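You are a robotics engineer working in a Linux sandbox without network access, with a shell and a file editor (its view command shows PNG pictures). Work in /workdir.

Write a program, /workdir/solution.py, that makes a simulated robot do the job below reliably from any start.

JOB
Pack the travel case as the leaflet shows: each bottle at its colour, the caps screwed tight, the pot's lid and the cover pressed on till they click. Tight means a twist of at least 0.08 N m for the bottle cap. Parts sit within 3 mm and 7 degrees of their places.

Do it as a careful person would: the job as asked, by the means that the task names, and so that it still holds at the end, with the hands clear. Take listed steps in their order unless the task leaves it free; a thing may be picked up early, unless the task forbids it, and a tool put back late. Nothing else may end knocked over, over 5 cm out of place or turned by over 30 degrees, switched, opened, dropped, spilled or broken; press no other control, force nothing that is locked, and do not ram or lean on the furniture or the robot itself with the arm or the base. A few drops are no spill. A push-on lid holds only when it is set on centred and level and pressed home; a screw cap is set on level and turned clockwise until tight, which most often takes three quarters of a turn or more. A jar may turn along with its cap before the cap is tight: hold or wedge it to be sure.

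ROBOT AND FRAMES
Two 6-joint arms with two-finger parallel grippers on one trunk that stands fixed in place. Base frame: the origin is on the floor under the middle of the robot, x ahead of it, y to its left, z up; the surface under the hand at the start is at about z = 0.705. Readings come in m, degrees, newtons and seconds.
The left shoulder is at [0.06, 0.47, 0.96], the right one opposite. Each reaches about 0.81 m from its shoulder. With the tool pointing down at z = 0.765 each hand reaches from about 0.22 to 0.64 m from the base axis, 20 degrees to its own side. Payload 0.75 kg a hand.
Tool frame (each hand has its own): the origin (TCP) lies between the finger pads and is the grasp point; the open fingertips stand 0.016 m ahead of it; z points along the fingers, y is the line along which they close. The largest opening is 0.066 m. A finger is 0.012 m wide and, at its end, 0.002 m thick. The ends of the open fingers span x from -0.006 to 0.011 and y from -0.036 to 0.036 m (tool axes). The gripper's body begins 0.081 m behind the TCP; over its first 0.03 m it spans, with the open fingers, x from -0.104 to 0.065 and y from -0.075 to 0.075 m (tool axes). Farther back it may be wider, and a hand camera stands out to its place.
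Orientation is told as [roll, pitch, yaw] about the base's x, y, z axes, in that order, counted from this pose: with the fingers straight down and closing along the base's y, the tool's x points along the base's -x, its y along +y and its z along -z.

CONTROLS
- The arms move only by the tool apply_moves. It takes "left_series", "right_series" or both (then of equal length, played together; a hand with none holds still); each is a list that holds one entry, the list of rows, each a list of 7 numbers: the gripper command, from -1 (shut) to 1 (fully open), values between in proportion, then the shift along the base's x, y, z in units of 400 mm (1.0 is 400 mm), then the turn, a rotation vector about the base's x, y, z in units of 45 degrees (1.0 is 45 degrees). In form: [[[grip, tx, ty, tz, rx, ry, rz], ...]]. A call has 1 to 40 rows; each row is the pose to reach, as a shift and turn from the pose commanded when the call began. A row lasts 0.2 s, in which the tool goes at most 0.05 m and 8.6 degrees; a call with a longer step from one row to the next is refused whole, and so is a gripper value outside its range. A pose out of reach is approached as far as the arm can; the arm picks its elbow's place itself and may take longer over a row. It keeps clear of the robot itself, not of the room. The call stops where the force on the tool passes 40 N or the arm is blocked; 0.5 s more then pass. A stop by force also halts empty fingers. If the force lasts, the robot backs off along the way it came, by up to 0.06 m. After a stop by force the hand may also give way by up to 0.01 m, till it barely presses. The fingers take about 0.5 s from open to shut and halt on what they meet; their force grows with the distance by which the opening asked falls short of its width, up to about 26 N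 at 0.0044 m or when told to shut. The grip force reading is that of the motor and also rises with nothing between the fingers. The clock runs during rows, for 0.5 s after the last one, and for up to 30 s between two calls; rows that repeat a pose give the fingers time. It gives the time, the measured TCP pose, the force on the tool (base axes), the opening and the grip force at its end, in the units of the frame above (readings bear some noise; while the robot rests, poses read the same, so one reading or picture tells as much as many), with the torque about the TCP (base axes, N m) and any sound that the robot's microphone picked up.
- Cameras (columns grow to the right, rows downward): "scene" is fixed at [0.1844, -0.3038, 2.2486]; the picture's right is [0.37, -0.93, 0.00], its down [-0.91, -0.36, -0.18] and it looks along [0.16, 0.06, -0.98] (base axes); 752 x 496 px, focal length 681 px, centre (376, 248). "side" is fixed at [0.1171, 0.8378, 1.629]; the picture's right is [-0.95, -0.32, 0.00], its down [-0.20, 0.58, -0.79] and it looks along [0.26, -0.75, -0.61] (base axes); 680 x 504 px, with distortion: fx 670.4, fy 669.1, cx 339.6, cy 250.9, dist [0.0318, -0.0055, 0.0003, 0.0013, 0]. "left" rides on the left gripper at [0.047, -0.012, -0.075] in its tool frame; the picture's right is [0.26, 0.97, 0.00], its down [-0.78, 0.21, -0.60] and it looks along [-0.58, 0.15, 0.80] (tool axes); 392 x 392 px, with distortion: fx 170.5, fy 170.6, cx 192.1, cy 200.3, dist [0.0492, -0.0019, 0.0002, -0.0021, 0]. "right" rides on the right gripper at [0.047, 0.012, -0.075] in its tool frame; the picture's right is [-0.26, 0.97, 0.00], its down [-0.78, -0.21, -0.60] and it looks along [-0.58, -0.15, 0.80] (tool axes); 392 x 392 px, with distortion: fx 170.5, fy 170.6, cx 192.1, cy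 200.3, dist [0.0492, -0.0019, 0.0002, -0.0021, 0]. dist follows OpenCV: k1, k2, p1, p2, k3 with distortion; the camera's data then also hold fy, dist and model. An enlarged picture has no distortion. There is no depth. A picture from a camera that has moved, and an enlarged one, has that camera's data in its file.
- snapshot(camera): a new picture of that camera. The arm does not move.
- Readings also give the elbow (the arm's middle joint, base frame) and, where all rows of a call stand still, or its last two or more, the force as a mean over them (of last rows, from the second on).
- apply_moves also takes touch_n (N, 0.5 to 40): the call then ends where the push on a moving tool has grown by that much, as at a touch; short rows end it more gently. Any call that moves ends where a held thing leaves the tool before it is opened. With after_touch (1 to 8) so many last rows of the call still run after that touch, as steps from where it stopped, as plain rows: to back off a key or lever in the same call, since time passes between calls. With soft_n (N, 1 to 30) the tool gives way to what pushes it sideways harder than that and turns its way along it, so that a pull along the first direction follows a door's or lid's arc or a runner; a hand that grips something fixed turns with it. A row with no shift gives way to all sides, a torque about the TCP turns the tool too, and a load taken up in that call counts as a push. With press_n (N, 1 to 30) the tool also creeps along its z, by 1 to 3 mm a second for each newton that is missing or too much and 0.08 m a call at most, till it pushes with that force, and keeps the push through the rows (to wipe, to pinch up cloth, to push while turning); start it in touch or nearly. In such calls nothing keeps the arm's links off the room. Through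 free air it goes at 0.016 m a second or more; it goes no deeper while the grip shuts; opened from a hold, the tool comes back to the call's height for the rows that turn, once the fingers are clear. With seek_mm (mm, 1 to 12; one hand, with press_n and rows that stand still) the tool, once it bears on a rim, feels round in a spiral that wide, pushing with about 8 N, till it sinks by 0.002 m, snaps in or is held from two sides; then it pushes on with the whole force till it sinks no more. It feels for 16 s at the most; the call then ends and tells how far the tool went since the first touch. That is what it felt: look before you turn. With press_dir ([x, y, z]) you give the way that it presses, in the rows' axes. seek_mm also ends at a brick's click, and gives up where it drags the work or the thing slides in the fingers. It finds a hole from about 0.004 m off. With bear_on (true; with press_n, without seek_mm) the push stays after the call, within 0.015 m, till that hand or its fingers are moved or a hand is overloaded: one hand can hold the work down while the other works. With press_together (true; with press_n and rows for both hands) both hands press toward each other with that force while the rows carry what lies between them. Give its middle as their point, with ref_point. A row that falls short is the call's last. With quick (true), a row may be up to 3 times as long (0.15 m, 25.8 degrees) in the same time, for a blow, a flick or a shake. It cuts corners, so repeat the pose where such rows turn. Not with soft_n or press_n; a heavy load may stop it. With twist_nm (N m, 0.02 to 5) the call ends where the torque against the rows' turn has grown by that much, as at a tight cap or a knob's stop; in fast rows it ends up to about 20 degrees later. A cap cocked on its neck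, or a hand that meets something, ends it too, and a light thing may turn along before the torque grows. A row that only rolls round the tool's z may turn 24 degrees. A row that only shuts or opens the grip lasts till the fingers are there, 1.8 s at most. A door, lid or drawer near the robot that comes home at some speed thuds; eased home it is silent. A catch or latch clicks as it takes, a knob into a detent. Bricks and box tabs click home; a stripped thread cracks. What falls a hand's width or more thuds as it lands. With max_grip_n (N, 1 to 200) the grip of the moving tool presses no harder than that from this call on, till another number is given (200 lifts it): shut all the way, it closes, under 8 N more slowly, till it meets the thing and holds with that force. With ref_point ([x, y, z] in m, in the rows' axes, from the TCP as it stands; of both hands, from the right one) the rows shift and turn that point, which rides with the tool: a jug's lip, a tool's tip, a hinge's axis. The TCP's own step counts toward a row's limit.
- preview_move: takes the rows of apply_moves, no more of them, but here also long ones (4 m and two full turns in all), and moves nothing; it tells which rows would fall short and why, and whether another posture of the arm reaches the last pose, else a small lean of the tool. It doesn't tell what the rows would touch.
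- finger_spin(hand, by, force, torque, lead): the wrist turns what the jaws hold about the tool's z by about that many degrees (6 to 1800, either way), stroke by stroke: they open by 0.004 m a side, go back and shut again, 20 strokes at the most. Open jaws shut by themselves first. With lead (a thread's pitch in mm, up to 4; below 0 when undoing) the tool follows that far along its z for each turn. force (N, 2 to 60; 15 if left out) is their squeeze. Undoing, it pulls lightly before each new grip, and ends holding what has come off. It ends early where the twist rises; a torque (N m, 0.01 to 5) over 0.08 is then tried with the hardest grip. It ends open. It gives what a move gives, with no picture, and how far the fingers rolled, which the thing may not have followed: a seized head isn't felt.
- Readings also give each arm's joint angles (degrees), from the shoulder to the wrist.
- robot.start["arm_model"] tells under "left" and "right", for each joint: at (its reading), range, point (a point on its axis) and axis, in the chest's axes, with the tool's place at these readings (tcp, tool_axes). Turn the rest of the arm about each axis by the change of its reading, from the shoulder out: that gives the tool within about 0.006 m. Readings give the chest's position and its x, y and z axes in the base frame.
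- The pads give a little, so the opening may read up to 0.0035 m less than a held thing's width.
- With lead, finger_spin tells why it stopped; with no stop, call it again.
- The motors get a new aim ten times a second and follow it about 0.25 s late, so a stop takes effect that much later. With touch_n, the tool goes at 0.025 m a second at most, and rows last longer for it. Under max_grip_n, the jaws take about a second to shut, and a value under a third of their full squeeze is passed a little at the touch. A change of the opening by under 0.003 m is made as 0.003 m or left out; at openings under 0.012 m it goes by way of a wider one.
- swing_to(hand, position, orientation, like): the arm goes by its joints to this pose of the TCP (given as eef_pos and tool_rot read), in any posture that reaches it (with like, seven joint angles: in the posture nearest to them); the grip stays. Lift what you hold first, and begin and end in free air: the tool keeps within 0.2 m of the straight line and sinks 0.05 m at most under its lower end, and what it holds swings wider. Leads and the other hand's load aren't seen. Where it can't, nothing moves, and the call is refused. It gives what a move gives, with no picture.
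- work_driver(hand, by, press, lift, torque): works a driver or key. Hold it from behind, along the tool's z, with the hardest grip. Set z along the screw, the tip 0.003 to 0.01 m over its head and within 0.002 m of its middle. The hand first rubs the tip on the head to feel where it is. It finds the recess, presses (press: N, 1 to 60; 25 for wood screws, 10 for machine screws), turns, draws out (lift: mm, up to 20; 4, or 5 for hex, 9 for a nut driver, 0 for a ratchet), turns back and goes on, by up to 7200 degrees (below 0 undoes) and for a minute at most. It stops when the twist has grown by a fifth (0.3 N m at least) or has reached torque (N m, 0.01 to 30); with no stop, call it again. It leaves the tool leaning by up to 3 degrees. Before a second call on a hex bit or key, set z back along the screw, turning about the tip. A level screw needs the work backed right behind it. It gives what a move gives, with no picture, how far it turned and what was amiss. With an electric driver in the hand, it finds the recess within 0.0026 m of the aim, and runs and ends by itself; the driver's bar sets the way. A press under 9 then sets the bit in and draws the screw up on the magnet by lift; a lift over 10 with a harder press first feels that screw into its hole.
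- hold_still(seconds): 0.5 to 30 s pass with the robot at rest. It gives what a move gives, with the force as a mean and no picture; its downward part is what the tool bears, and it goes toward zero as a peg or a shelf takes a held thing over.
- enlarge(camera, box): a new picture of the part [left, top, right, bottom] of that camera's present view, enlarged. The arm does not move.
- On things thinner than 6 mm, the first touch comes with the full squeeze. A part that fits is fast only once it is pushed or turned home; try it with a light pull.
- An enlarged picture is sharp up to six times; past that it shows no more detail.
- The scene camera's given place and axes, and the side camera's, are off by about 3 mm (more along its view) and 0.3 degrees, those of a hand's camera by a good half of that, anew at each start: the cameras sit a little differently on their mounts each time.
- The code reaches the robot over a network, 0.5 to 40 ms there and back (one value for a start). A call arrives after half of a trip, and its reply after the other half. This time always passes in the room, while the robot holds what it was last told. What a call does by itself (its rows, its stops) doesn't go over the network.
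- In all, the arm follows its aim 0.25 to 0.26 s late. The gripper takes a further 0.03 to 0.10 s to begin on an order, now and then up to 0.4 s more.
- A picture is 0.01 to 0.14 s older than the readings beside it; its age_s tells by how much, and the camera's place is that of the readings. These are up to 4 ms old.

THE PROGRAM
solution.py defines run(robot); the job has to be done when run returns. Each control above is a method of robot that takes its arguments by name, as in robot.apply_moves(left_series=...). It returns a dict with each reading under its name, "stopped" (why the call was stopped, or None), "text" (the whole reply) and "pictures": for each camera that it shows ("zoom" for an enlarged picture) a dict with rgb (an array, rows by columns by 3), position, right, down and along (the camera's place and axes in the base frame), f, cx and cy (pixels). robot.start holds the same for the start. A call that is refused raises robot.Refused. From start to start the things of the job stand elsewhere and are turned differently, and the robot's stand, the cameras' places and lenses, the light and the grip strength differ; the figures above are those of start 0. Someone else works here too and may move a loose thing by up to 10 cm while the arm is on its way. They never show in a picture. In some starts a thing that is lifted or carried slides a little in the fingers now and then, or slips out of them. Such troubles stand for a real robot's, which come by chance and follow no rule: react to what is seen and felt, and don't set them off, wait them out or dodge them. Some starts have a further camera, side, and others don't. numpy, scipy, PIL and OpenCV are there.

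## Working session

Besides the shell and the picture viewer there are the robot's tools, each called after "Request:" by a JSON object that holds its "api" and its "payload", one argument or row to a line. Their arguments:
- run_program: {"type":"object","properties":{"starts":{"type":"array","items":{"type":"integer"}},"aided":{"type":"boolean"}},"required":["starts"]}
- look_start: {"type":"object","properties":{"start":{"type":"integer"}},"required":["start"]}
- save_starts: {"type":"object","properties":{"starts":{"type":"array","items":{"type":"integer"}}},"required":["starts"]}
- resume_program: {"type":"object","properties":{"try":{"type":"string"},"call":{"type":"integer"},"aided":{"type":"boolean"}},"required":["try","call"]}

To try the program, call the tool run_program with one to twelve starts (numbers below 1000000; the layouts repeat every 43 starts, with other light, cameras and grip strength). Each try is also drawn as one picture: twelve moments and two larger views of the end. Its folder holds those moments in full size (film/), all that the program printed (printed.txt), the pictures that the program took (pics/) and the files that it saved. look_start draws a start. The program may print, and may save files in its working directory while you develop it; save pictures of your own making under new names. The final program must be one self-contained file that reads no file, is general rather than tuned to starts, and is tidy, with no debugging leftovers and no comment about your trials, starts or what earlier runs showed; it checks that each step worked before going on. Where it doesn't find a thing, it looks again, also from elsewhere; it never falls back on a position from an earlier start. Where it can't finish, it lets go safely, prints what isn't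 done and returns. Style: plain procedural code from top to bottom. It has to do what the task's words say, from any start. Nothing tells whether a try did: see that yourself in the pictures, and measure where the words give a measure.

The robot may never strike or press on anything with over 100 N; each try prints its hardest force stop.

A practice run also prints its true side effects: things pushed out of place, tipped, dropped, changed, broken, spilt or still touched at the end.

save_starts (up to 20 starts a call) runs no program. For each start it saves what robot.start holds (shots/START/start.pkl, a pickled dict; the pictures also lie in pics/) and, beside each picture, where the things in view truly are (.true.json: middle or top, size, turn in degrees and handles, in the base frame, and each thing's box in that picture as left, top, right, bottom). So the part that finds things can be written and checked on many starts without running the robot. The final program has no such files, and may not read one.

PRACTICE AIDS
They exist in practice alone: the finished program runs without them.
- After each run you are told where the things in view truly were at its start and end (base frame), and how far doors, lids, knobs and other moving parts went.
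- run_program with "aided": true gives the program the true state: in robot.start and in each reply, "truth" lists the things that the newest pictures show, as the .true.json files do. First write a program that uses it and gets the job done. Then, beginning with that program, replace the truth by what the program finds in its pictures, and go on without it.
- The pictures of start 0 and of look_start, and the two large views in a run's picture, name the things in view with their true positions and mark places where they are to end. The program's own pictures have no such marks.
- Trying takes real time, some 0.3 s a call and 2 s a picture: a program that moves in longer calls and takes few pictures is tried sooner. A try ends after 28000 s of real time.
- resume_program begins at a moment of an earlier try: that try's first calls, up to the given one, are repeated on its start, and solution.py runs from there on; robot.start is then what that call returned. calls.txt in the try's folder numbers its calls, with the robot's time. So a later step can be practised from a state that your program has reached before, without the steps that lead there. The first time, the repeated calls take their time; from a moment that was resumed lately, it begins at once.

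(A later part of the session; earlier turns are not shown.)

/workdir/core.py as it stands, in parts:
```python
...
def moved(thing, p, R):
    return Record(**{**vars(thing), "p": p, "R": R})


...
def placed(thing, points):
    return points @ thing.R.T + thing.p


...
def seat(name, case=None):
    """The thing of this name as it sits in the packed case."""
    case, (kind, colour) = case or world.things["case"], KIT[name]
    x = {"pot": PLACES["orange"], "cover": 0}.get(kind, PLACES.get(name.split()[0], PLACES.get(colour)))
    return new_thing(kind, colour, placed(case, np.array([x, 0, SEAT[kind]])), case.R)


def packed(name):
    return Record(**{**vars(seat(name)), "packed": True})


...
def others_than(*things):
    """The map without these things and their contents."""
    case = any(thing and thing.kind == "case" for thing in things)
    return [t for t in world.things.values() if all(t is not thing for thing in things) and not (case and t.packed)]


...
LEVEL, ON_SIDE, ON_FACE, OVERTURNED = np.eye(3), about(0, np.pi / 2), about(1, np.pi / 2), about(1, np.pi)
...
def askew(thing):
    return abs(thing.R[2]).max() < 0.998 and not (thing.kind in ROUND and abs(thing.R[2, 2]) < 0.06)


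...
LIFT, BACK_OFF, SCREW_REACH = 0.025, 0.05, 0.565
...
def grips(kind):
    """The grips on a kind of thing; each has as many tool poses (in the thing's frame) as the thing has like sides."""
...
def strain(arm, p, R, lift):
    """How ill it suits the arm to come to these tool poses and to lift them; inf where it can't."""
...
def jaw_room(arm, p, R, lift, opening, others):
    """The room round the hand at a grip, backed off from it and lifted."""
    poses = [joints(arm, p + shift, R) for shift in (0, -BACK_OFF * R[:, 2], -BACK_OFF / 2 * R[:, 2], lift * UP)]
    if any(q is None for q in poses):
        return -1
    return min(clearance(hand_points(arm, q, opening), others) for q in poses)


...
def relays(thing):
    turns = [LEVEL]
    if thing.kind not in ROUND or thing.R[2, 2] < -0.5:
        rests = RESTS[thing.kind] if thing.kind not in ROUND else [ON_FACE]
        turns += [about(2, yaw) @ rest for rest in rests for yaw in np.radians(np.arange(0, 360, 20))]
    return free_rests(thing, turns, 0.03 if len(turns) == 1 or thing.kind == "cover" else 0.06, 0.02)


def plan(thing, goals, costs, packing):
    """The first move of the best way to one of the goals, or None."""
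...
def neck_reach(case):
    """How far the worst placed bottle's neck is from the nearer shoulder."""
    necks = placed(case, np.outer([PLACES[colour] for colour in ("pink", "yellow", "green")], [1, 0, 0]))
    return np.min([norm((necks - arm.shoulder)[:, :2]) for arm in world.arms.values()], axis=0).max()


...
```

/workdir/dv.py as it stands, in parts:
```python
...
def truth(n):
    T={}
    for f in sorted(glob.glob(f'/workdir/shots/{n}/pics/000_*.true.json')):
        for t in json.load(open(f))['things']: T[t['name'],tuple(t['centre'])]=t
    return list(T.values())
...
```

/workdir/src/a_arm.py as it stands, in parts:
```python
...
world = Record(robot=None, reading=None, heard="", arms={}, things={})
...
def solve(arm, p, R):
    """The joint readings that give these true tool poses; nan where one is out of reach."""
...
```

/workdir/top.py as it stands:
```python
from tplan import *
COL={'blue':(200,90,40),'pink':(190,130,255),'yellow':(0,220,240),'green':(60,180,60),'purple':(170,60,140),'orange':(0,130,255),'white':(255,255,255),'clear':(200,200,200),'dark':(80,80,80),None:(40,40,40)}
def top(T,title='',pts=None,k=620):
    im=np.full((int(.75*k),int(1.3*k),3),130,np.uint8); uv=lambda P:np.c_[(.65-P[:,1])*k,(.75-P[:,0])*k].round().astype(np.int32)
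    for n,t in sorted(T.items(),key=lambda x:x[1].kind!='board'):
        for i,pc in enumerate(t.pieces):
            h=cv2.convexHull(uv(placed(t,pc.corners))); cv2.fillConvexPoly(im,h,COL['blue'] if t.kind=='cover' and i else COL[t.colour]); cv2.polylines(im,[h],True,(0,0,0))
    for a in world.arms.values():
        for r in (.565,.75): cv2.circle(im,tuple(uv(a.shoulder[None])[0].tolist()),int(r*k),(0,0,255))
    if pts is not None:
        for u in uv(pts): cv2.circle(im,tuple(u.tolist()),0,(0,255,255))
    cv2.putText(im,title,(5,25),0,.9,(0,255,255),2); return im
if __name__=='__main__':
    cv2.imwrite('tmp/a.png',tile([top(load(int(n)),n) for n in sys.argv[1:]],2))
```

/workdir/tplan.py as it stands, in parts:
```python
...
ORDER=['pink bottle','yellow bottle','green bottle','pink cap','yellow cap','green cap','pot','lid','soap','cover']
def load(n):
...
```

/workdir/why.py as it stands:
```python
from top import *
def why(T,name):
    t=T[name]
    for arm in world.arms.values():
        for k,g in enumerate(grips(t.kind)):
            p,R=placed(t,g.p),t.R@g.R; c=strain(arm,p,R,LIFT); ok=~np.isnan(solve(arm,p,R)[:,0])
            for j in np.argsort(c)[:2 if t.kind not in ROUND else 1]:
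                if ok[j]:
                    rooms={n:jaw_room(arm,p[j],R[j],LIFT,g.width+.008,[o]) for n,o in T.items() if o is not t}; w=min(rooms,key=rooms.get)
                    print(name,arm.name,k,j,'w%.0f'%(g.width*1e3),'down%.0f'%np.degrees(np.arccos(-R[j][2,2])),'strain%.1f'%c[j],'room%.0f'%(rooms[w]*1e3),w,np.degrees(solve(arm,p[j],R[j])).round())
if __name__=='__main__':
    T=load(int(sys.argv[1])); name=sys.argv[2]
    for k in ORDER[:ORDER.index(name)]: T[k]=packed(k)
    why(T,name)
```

View /workdir/shots/28/pics/000_scene.png

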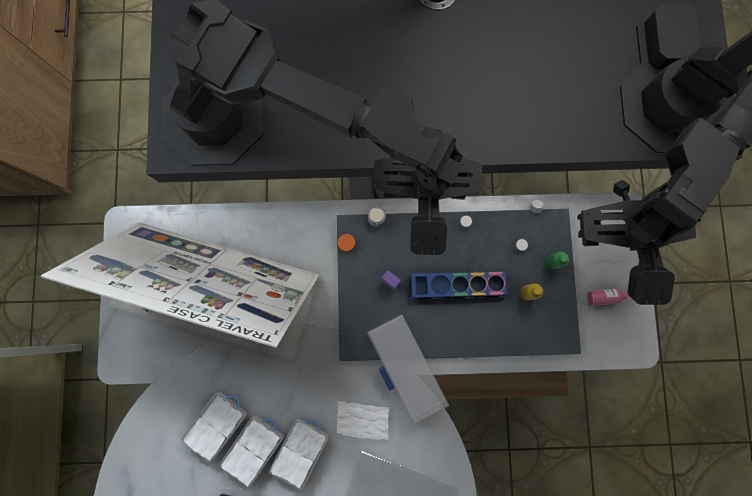

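```bash
cd /workdir; OMP_NUM_THREADS=1 python3 why.py 28 "green cap"; OMP_NUM_THREADS=1 python3 mock.py 28; python3 - <<'E'
import json
for t in json.load(open('/workdir/shots/28/pics/000_scene.true.json')):
    if 'cap' in str(t.get('name')): print(t)
E
cat dv.py | head -60
```

```text
green cap left 0 0 w25 down0 strain0.4 room-7 deck [-55.  26. 129.   0.  25. 118.]
green cap left 5 0 w25 down75 straininf room-23 deck [-31.  65.  86. -37.  99. 162.]
green cap left 6 0 w25 down60 straininf room2 board [-33.  55.  95. -34.  84. 161.]
green cap left 7 1 w25 down52 strain2.1 room4 board [-30.  47. 108. -42.  69. 159.]
green cap left 8 1 w25 down45 strain1.7 room4 board [-32.  43. 112. -40.  62. 157.]
green cap left 9 14 w25 down37 strain1.3 room-34 deck [ -77.   36.  121.   46.   50. -153.]
green cap left 10 13 w25 down30 strain0.7 room-35 deck [ -74.   31.  130.   56.   37. -147.]
green cap left 11 14 w25 down22 strain0.1 room-30 deck [ -69.   30.  126.   38.   36. -139.]
green cap left 12 15 w25 down15 strain0.1 room-25 deck [ -64.   29.  125.   24.   35. -136.]
green cap left 13 3 w25 down15 strain0.1 room-29 deck [-64.  29. 125.  24.  35.  44.]
green cap left 14 3 w25 down22 strain0.1 room-34 deck [-67.  32. 122.  29.  42.  36.]
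green cap left 15 1 w25 down30 strain0.3 room-35 deck [-74.  31. 130.  56.  37.  33.]
green cap left 16 1 w25 down37 strain0.4 room-35 deck [-78.  34. 128.  60.  43.  26.]
green cap left 17 3 w25 down45 strain0.6 room-35 deck [-77.  43. 110.  38.  64.  23.]
green cap left 18 0 w25 down52 straininf room-35 deck [-87.  41. 133.  81.  53.   8.]
green cap left 19 0 w25 down60 straininf room-35 deck [-90.  46. 130.  81.  61.   4.]
green cap left 20 0 w25 down75 straininf room-58 deck [-95.  57. 124.  79.  75.  -1.]
green cap left 21 0 w25 down90 straininf room-101 deck [-96.  68. 116.  77.  89.  -4.]
28 49s pib:l yeb:l grb:l pic:l yec:l !no way was found to the next thing @choose_move !no way was found to the next thing @choose_move !no way was found to the next thing @choose_move
"""development helpers"""
import pickle,json,glob,numpy as np,cv2,time,sys
import core as S
from core import *
from dev import save
np.set_printoptions(precision=2,suppress=True,linewidth=190)
S.DEBUG='-v' in sys.argv; S.log=lambda *a: S.DEBUG and print(*a); S.dump=S.state=S.save_state=lambda *a:None
class Fake:
    def __init__(s,start): s.start=start
def start(n): return pickle.load(open(f'/workdir/shots/{n}/start.pkl','rb'))
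def truth(n):
    T={}
    for f in sorted(glob.glob(f'/workdir/shots/{n}/pics/000_*.true.json')):
        for t in json.load(open(f))['things']: T[t['name'],tuple(t['centre'])]=t
    return list(T.values())
KINDS={'travel case':('case','blue',.015),'pink travel bottle':('bottle','pink',.039),'yellow travel bottle':('bottle','yellow',.039),'green travel bottle':('bottle','green',.039),
 'travel cream pot':('pot','white',.018),'guest soap':('soap','purple',.028),'bottle cap':('cap','white',.009),'pot lid':('lid','orange',.0065),'clear case cover':('cover','clear',.048),'travel kit board':('board','dark',-.003),'travel case leaflet':('leaflet','white',.133)}
def true_things(T,upright_only=False):
    out=[]
    for t in T:
        if t['name'] not in KINDS: continue
        k,c,h=KINDS[t['name']]; R=about(2,np.radians(t['yaw']))
        if t['tilt']>60:
            if upright_only: continue
            R=R@about(0,np.pi/2)
        out.append(new_thing(k,c,np.array(t['centre'])-R[:,2]*h,R))
    return out
def draw(view,things,k=2,gamma=0.6,edges=0,others=()):
    im=cv2.resize((255*(view.image/255)**gamma).astype(np.uint8),None,fx=k,fy=k,interpolation=cv2.INTER_CUBIC)
    for t in things:
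        for corners,col in outlines(t):
            P,N=contour(view,corners); ok=in_sight(view,P,[] if t.kind=='finger' else [b for b in [*things,*others,*view.fingers] if b is not t and b.kind not in('board','case')])
            if not ok.any(): continue
            P,N=P[ok],N[ok]; uv=project(view,P); off=find_edges(view,P,N,col,edges) if edges else np.zeros(len(P))
            for u,o in zip(uv,off): cv2.circle(im,tuple(((u+.5)*k-.5).round().astype(int)),1 if k>1 else 0,(0,255,0) if abs(o)<1.2 else (255,0,0),-1)
    return im
def tile(ims,n):
    ims=list(ims); ims+=[ims[0]*0]*(-len(ims)%n)
    return np.vstack([np.hstack(ims[i:i+n]) for i in range(0,len(ims),n)])

class Off:
    """offline robot: serves enlarged scene pictures from a 4x mosaic"""
    def __init__(s,n):
        s.start,s.m=pickle.load(open(f'/workdir/runs/021_start{n}/mosaic.pkl','rb')); s.n=0; s.big={}; world.scene_shift=np.zeros(3)
        for cam,(pic,tiles) in s.m.items():
            v=view_from(pic); H,W=v.image.shape[:2]; big=cv2.resize(v.image,None,fx=4,fy=4,interpolation=cv2.INTER_CUBIC)
            for t in tiles:
                u=view_from(t); K=np.array([[u.f,0,u.centre[0]],[0,u.f,u.centre[1]],[0,0,1]]); K2=np.array([[4*v.f,0,4*v.centre[0]+1.5],[0,4*v.f,4*v.centre[1]+1.5],[0,0,1]])
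                Hm=K2@v.R.T@u.R@np.linalg.inv(K); im=cv2.warpPerspective(u.image,Hm,(4*W,4*H),flags=cv2.INTER_CUBIC); m=cv2.warpPerspective(np.ones(u.image.shape[:2],np.float32),Hm,(4*W,4*H))
                m=cv2.erode(m,np.ones((5,5)))>.99; big[m]=im[m]
            s.big[cam]=big.clip(0,255),v
    def snapshot(s,camera): return {'pictures':{camera:s.m[camera][0]}}
    def enlarge(s,camera,box):
        s.n+=1; p=s.m[camera][0]; big,v=s.big[camera]; H,W=v.image.shape[:2]; k=min(4,W/(box[2]-box[0]))
        im=big[4*box[1]:4*box[3],4*box[0]:4*box[2]]; w,h=round(im.shape[1]*k/4),round(im.shape[0]*k/4); k=w/(box[2]-box[0]); im=cv2.resize(im,None,fx=k/4,fy=k/4,interpolation=cv2.INTER_AREA); c=(v.centre+.5-box[:2])*k
        return {'pictures':{'zoom':dict(rgb=im,f=v.f*k,cx=c[0],cy=c[1],**{k:p[k] for k in('position','right','down','along')})}}Traceback (most recent call last):
  File "<stdin>", line 3, in <module>
AttributeError: 'str' object has no attribute 'get'
```

```bash
cd /workdir; cat > t1.py <<'E'
from tplan import *
T=load(28)
print([t for t in truth(28) if 'cap' in t['name']])
for k in ORDER[:5]: T[k]=packed(k)
t=T['green cap']; print(t.p,t.R, askew(t), T['board'].p, T['board'].R)
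S.DEBUG=True
t0=time.time(); print(plan(t,[seat('green cap')],[0],True),time.time()-t0, len(relays(t)))
arm=world.arms['left']
for k,g in enumerate(grips('cap')):
    p,R=placed(t,g.p),t.R@g.R; c=strain(arm,p,R,LIFT)
    ok=[(j,round(c[j],1),round(1e3*jaw_room(arm,p[j],R[j],LIFT,g.width+.008,others_than(t)))) for j in range(24) if np.isfinite(c[j])]
    print(k,[o for o in ok if o[2]>0])
E
OMP_NUM_THREADS=1 python3 t1.py
```

```text
[{'name': 'bottle cap', 'centre': [0.271, 0.055, 0.72], 'size': [0.025, 0.025, 0.018], 'yaw': -149.0, 'tilt': 0, 'foot_top_z': [0.711, 0.729]}, {'name': 'bottle cap', 'centre': [0.327, 0.174, 0.72], 'size': [0.025, 0.025, 0.018], 'yaw': 29.0, 'tilt': 0, 'foot_top_z': [0.711, 0.729], 'box': [279, 250, 287, 257]}, {'name': 'bottle cap', 'centre': [0.24, 0.216, 0.719], 'size': [0.025, 0.025, 0.018], 'yaw': -173.0, 'tilt': 27, 'foot_top_z': [0.704, 0.733]}]
[0.24 0.22 0.71] [[-0.99  0.12  0.  ]
 [-0.12 -0.99  0.  ]
 [ 0.    0.    1.  ]] False [0.41 0.03 0.71] [[ 0.  1.  0.]
 [-1.  0.  0.]
 [ 0.  0.  1.]]
None 13.570678472518921 91
0 []
1 []
2 []
3 []
4 []
5 []
6 []
7 [(0, np.float64(2.1), 5), (1, np.float64(2.1), 4), (2, np.float64(2.2), 4), (3, np.float64(2.6), 4), (18, np.float64(4.5), 2), (22, np.float64(3.6), 4), (23, np.float64(2.3), 5)]
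8 [(0, np.float64(1.8), 5), (1, np.float64(1.7), 4), (2, np.float64(1.8), 4), (3, np.float64(2.1), 4), (4, np.float64(5.0), 4), (18, np.float64(4.1), 1), (22, np.float64(3.2), 4), (23, np.float64(2.1), 4)]
9 [(0, np.float64(1.5), 4), (1, np.float64(1.3), 4), (2, np.float64(1.3), 4), (3, np.float64(1.5), 4), (4, np.float64(2.0), 4), (22, np.float64(2.4), 4), (23, np.float64(1.8), 4)]
10 [(0, np.float64(1.2), 5), (1, np.float64(0.9), 5), (2, np.float64(0.7), 5), (3, np.float64(0.8), 5), (4, np.float64(1.4), 5), (22, np.float64(2.0), 5), (23, np.float64(1.5), 5)]
11 [(0, np.float64(0.7), 5), (1, np.float64(0.3), 5), (2, np.float64(0.1), 5), (3, np.float64(0.4), 5), (4, np.float64(0.7), 4), (22, np.float64(1.7), 5), (23, np.float64(1.2), 5)]
12 [(0, np.float64(0.3), 6), (1, np.float64(0.1), 6), (2, np.float64(0.3), 6), (3, np.float64(0.5), 6), (21, np.float64(4.6), 6), (22, np.float64(1.5), 6), (23, np.float64(0.9), 6)]
13 [(8, np.float64(0.1), 4), (9, np.float64(0.1), 8), (10, np.float64(0.1), 8), (11, np.float64(0.1), 8), (12, np.float64(0.1), 8), (13, np.float64(0.1), 8), (14, np.float64(0.3), 8), (15, np.float64(0.5), 5)]
14 [(7, np.float64(0.1), 1), (8, np.float64(0.1), 8), (9, np.float64(0.1), 8), (10, np.float64(0.1), 8), (11, np.float64(0.1), 8), (12, np.float64(0.1), 8), (13, np.float64(0.1), 8), (14, np.float64(0.1), 8), (15, np.float64(0.4), 8), (16, np.float64(0.7), 2)]
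15 [(7, np.float64(0.3), 6), (8, np.float64(0.3), 8), (9, np.float64(0.3), 6), (10, np.float64(0.3), 7), (11, np.float64(0.3), 8), (12, np.float64(0.3), 8), (13, np.float64(0.3), 8), (14, np.float64(0.3), 8), (15, np.float64(0.3), 8), (16, np.float64(0.6), 7)]
16 [(7, np.float64(0.4), 8), (8, np.float64(0.4), 8), (11, np.float64(0.4), 8), (12, np.float64(0.4), 8), (13, np.float64(0.4), 8), (14, np.float64(0.4), 8), (15, np.float64(0.4), 8), (16, np.float64(0.6), 8)]
17 [(7, np.float64(0.6), 8), (8, np.float64(0.6), 6), (11, np.float64(0.6), 9), (12, np.float64(0.6), 9), (13, np.float64(0.6), 8), (14, np.float64(0.6), 8), (15, np.float64(0.6), 8), (16, np.float64(0.8), 8), (17, np.float64(1.0), 1)]
18 []
19 []
20 []
21 []
22 []
23 []
24 []
```

```bash
cd /workdir; cat > t1.py <<'E'
from tplan import *
T=load(28)
for k in ORDER[:5]: T[k]=packed(k)
t=T['green cap']; s=seat('green cap'); print(s.p, neck_reach(T['case']))
for arm in world.arms.values():
    g=grips('cap')[0]; p,R=placed(s,g.p),s.R@g.R; c=strain(arm,p,R,.057)
    print([(j,float(round(c[j],1)),round(np.degrees(solve(arm,p[j],R[j])[5])),round(1e3*jaw_room(arm,p[j],R[j],.057,g.width+.008,others_than(t)))) for j in range(24) if np.isfinite(c[j])])
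print(plan(moved(t,T['board'].p+[-.08,.1,0],LEVEL),[s],[0],True))
E
OMP_NUM_THREADS=1 python3 t1.py
```

```text
[0.41 0.03 0.78] 0.5598830234968729
[(0, 0.0, 39, 8), (1, 0.0, 24, 8), (2, 0.0, 9, 8), (3, 0.0, -6, 5), (4, 0.0, -21, 3), (5, 0.0, -36, 3), (6, 0.0, -51, 4), (7, 0.0, -66, 4), (8, 0.0, -81, 6), (9, 0.0, -96, 8), (10, 0.0, -111, 8), (11, 0.0, -126, 8), (12, 0.1, -141, 8), (13, 1.1, -156, 8), (16, 1.2, 159, 6), (17, 0.2, 144, 4), (18, 0.0, 129, 4), (19, 0.0, 114, 3), (20, 0.0, 99, 3), (21, 0.0, 84, 5), (22, 0.0, 69, 8), (23, 0.0, 54, 8)]
[]
namespace(arm=namespace(name='left', side=1, shoulder=array([0.06, 0.47, 0.96]), signs=array([-1,  1,  1, -1,  1, -1]), error=array([0., 0., 0., 0., 0., 0., 0., 0., 0.]), spread=array([[0., 0., 0., 0., 0., 0., 0., 0., 0.],
       [0., 0., 0., 0., 0., 0., 0., 0., 0.],
       [0., 0., 0., 0., 0., 0., 0., 0., 0.],
       [0., 0., 0., 0., 0., 0., 0., 0., 0.],
       [0., 0., 0., 0., 0., 0., 0., 0., 0.],
       [0., 0., 0., 0., 0., 0., 0., 0., 0.],
       [0., 0., 0., 0., 0., 0., 0., 0., 0.],
       [0., 0., 0., 0., 0., 0., 0., 0., 0.],
       [0., 0., 0., 0., 0., 0., 0., 0., 0.]]), opening=0.066, held=None, q=array([-0.7 ,  0.12,  1.43,  0.  ,  1.6 , -0.7 ]), width=0.066, mount=(array([ 0.05, -0.01, -0.07]), array([[ 0.26, -0.78, -0.58],
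       [ 0.97,  0.21,  0.15],
       [ 0.  , -0.6 ,  0.8 ]])), slack=array([0., 0., 0., 0., 0., 0.]), trim=array([0., 0., 0., 0., 0., 0.]), push=array([0., 0., 0., 0., 0., 0.]), goal=array([-0.7 ,  0.12,  1.43,  0.  ,  1.6 , -0.7 ]), command=array([-0.7 ,  0.1 ,  1.43,  0.  ,  1.6 , -0.7 ]), tracked=False), width=0.025, take=(array([0.  , 0.  , 0.02]), array([[-1.,  0.,  0.],
       [ 0.,  1.,  0.],
       [ 0.,  0., -1.]])), goal=namespace(kind='cap', colour='white', p=array([0.41, 0.03, 0.78]), R=array([[ 0.,  1.,  0.],
       [-1.,  0.,  0.],
       [ 0.,  0.,  1.]]), pieces=[namespace(corners=array([[-0.01,  0.  ,  0.  ],
       [-0.01,  0.  ,  0.02],
       [-0.01, -0.  ,  0.  ],
       [-0.01, -0.  ,  0.02],
       [-0.01,  0.  ,  0.  ],
       [-0.01,  0.  ,  0.02],
       [-0.01, -0.  ,  0.  ],
       [-0.01, -0.  ,  0.02],
       [-0.01,  0.  ,  0.  ],
       [-0.01,  0.  ,  0.02],
       [-0.01,  0.  ,  0.02],
       [-0.01, -0.  ,  0.02],
       [-0.01,  0.  ,  0.02],
       [-0.01, -0.  ,  0.02],
       [-0.01,  0.  ,  0.02],
       [-0.01, -0.01,  0.  ],
       [-0.01, -0.01,  0.02],
       [-0.01,  0.01,  0.  ],
       [-0.01,  0.01,  0.02],
       [-0.01, -0.01,  0.02],
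       [-0.01,  0.01,  0.02],
       [-0.01, -0.01,  0.  ],
       [-0.01, -0.01,  0.02],
       [-0.01,  0.01,  0.  ],
       [-0.01,  0.01,  0.02],
       [-0.01, -0.01,  0.02],
       [-0.01,  0.01,  0.02],
       [-0.01, -0.01,  0.  ],
       [-0.01, -0.01,  0.02],
       [-0.01,  0.01,  0.  ],
       [-0.01,  0.01,  0.02],
       [-0.01, -0.01,  0.02],
       [-0.01,  0.01,  0.02],
       [-0.  , -0.01,  0.  ],
       [-0.  , -0.01,  0.02],
       [-0.  ,  0.01,  0.  ],
       [-0.  ,  0.01,  0.02],
       [-0.  , -0.01,  0.02],
       [-0.  ,  0.01,  0.02],
       [-0.  , -0.01,  0.  ],
       [-0.  , -0.01,  0.02],
       [-0.  ,  0.01,  0.  ],
       [-0.  ,  0.01,  0.02],
       [-0.  , -0.01,  0.02],
       [-0.  ,  0.01,  0.02],
       [-0.  , -0.01,  0.  ],
       [-0.  , -0.01,  0.02],
       [-0.  , -0.01,  0.02],
       [ 0.  ,  0.01,  0.02],
       [ 0.  ,  0.01,  0.  ],
       [ 0.  ,  0.01,  0.02],
       [ 0.  , -0.01,  0.02],
       [ 0.  ,  0.01,  0.02],
       [ 0.  , -0.01,  0.  ],
       [ 0.  , -0.01,  0.02],
       [ 0.  ,  0.01,  0.  ],
       [ 0.  ,  0.01,  0.02],
       [ 0.  ,  0.01,  0.02],
       [ 0.  , -0.01,  0.02],
       [ 0.  ,  0.01,  0.  ],
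       [ 0.  ,  0.01,  0.02],
       [ 0.  , -0.01,  0.  ],
       [ 0.  , -0.01,  0.02],
       [ 0.01, -0.01,  0.02],
       [ 0.01,  0.01,  0.02],
       [ 0.01, -0.01,  0.  ],
       [ 0.01, -0.01,  0.02],
       [ 0.01,  0.01,  0.  ],
       [ 0.01,  0.01,  0.02],
       [ 0.01, -0.01,  0.02],
       [ 0.01,  0.01,  0.02],
       [ 0.01, -0.01,  0.  ],
       [ 0.01, -0.01,  0.02],
       [ 0.01,  0.01,  0.  ],
       [ 0.01,  0.01,  0.02],
       [ 0.01, -0.01,  0.02],
       [ 0.01,  0.01,  0.02],
       [ 0.01, -0.01,  0.  ],
       [ 0.01, -0.01,  0.02],
       [ 0.01,  0.01,  0.  ],
       [ 0.01,  0.01,  0.02],
       [ 0.01, -0.  ,  0.02],
       [ 0.01,  0.  ,  0.02],
       [ 0.01, -0.  ,  0.02],
       [ 0.01,  0.  ,  0.02],
       [ 0.01,  0.  ,  0.02],
       [ 0.01, -0.  ,  0.  ],
       [ 0.01, -0.  ,  0.02],
       [ 0.01,  0.  ,  0.  ],
       [ 0.01,  0.  ,  0.02],
       [ 0.01, -0.  ,  0.  ],
       [ 0.01, -0.  ,  0.02],
       [ 0.01,  0.  ,  0.  ],
       [ 0.01,  0.  ,  0.02],
       [ 0.01,  0.  ,  0.  ],
       [ 0.01,  0.  ,  0.02]]), faces=array([[[-0.01, -0.01,  0.02],
        [-0.01, -0.01,  0.02],
        [-0.01, -0.01,  0.02]],

       [[-0.01, -0.01,  0.02],
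        [-0.01, -0.01,  0.02],
        [-0.01, -0.01,  0.02]],

       [[ 0.01, -0.  ,  0.02],
        [ 0.01, -0.  ,  0.  ],
        [ 0.01, -0.  ,  0.  ]],

       ...,

       [[ 0.01,  0.01,  0.02],
        [ 0.01,  0.01,  0.  ],
        [ 0.01,  0.01,  0.  ]],

       [[ 0.01,  0.01,  0.02],
        [ 0.01,  0.01,  0.  ],
        [ 0.01,  0.  ,  0.  ]],

       [[ 0.01,  0.01,  0.02],
        [ 0.01,  0.  ,  0.02],
        [ 0.01,  0.  ,  0.  ]]], shape=(188, 3, 3)), planes=array([[-1.  , -0.1 , -0.  , -0.01],
       [-1.  ,  0.1 ,  0.  , -0.01],
       [-0.96, -0.29, -0.  , -0.01],
       [-0.96,  0.29,  0.  , -0.01],
       [-0.88, -0.47,  0.  , -0.01],
       [-0.88,  0.47, -0.  , -0.01],
       [-0.77, -0.63, -0.  , -0.01],
       [-0.77,  0.63,  0.  , -0.01],
       [-0.71, -0.07,  0.71, -0.02],
       [-0.71,  0.07,  0.71, -0.02],
       [-0.68, -0.21,  0.71, -0.02],
       [-0.68,  0.21,  0.71, -0.02],
       [-0.63, -0.77,  0.  , -0.01],
       [-0.63,  0.77, -0.  , -0.01],
       [-0.63, -0.33,  0.71, -0.02],
       [-0.63,  0.33,  0.71, -0.02],
       [-0.55, -0.45,  0.71, -0.02],
       [-0.55,  0.45,  0.71, -0.02],
       [-0.47, -0.88, -0.  , -0.01],
       [-0.47,  0.88,  0.  , -0.01],
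       [-0.45, -0.55,  0.71, -0.02],
       [-0.45,  0.55,  0.71, -0.02],
       [-0.33, -0.63,  0.71, -0.02],
       [-0.33,  0.63,  0.71, -0.02],
       [-0.29, -0.96, -0.  , -0.01],
       [-0.29,  0.96, -0.  , -0.01],
       [-0.21, -0.68,  0.71, -0.02],
       [-0.21,  0.68,  0.71, -0.02],
       [-0.1 , -1.  ,  0.  , -0.01],
       [-0.1 ,  1.  ,  0.  , -0.01],
       [-0.07, -0.71,  0.71, -0.02],
       [-0.07,  0.71,  0.71, -0.02],
       [ 0.  ,  0.  , -1.  ,  0.  ],
       [-0.  , -0.  ,  1.  , -0.02],
       [ 0.07, -0.71,  0.71, -0.02],
       [ 0.07,  0.71,  0.71, -0.02],
       [ 0.1 , -1.  , -0.  , -0.01],
       [ 0.1 ,  1.  , -0.  , -0.01],
       [ 0.21, -0.68,  0.71, -0.02],
       [ 0.21,  0.68,  0.71, -0.02],
       [ 0.29, -0.96, -0.  , -0.01],
       [ 0.29,  0.96,  0.  , -0.01],
       [ 0.33, -0.63,  0.71, -0.02],
       [ 0.33,  0.63,  0.71, -0.02],
       [ 0.45, -0.55,  0.71, -0.02],
       [ 0.45,  0.55,  0.71, -0.02],
       [ 0.47, -0.88,  0.  , -0.01],
       [ 0.47,  0.88, -0.  , -0.01],
       [ 0.55, -0.45,  0.71, -0.02],
       [ 0.55,  0.45,  0.71, -0.02],
       [ 0.63, -0.33,  0.71, -0.02],
       [ 0.63,  0.33,  0.71, -0.02],
       [ 0.63, -0.77, -0.  , -0.01],
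       [ 0.63,  0.77, -0.  , -0.01],
       [ 0.68, -0.21,  0.71, -0.02],
       [ 0.68,  0.21,  0.71, -0.02],
       [ 0.71, -0.07,  0.71, -0.02],
       [ 0.71,  0.07,  0.71, -0.02],
       [ 0.77, -0.63,  0.  , -0.01],
       [ 0.77,  0.63,  0.  , -0.01],
       [ 0.88, -0.47, -0.  , -0.01],
       [ 0.88,  0.47,  0.  , -0.01],
       [ 0.96, -0.29,  0.  , -0.01],
       [ 0.96,  0.29, -0.  , -0.01],
       [ 1.  , -0.1 , -0.  , -0.01],
       [ 1.  ,  0.1 , -0.  , -0.01]]))], packed=False), put=array([[-0., -1.,  0.],
       [-1.,  0.,  0.],
       [ 0.,  0., -1.]]), last=True)
```

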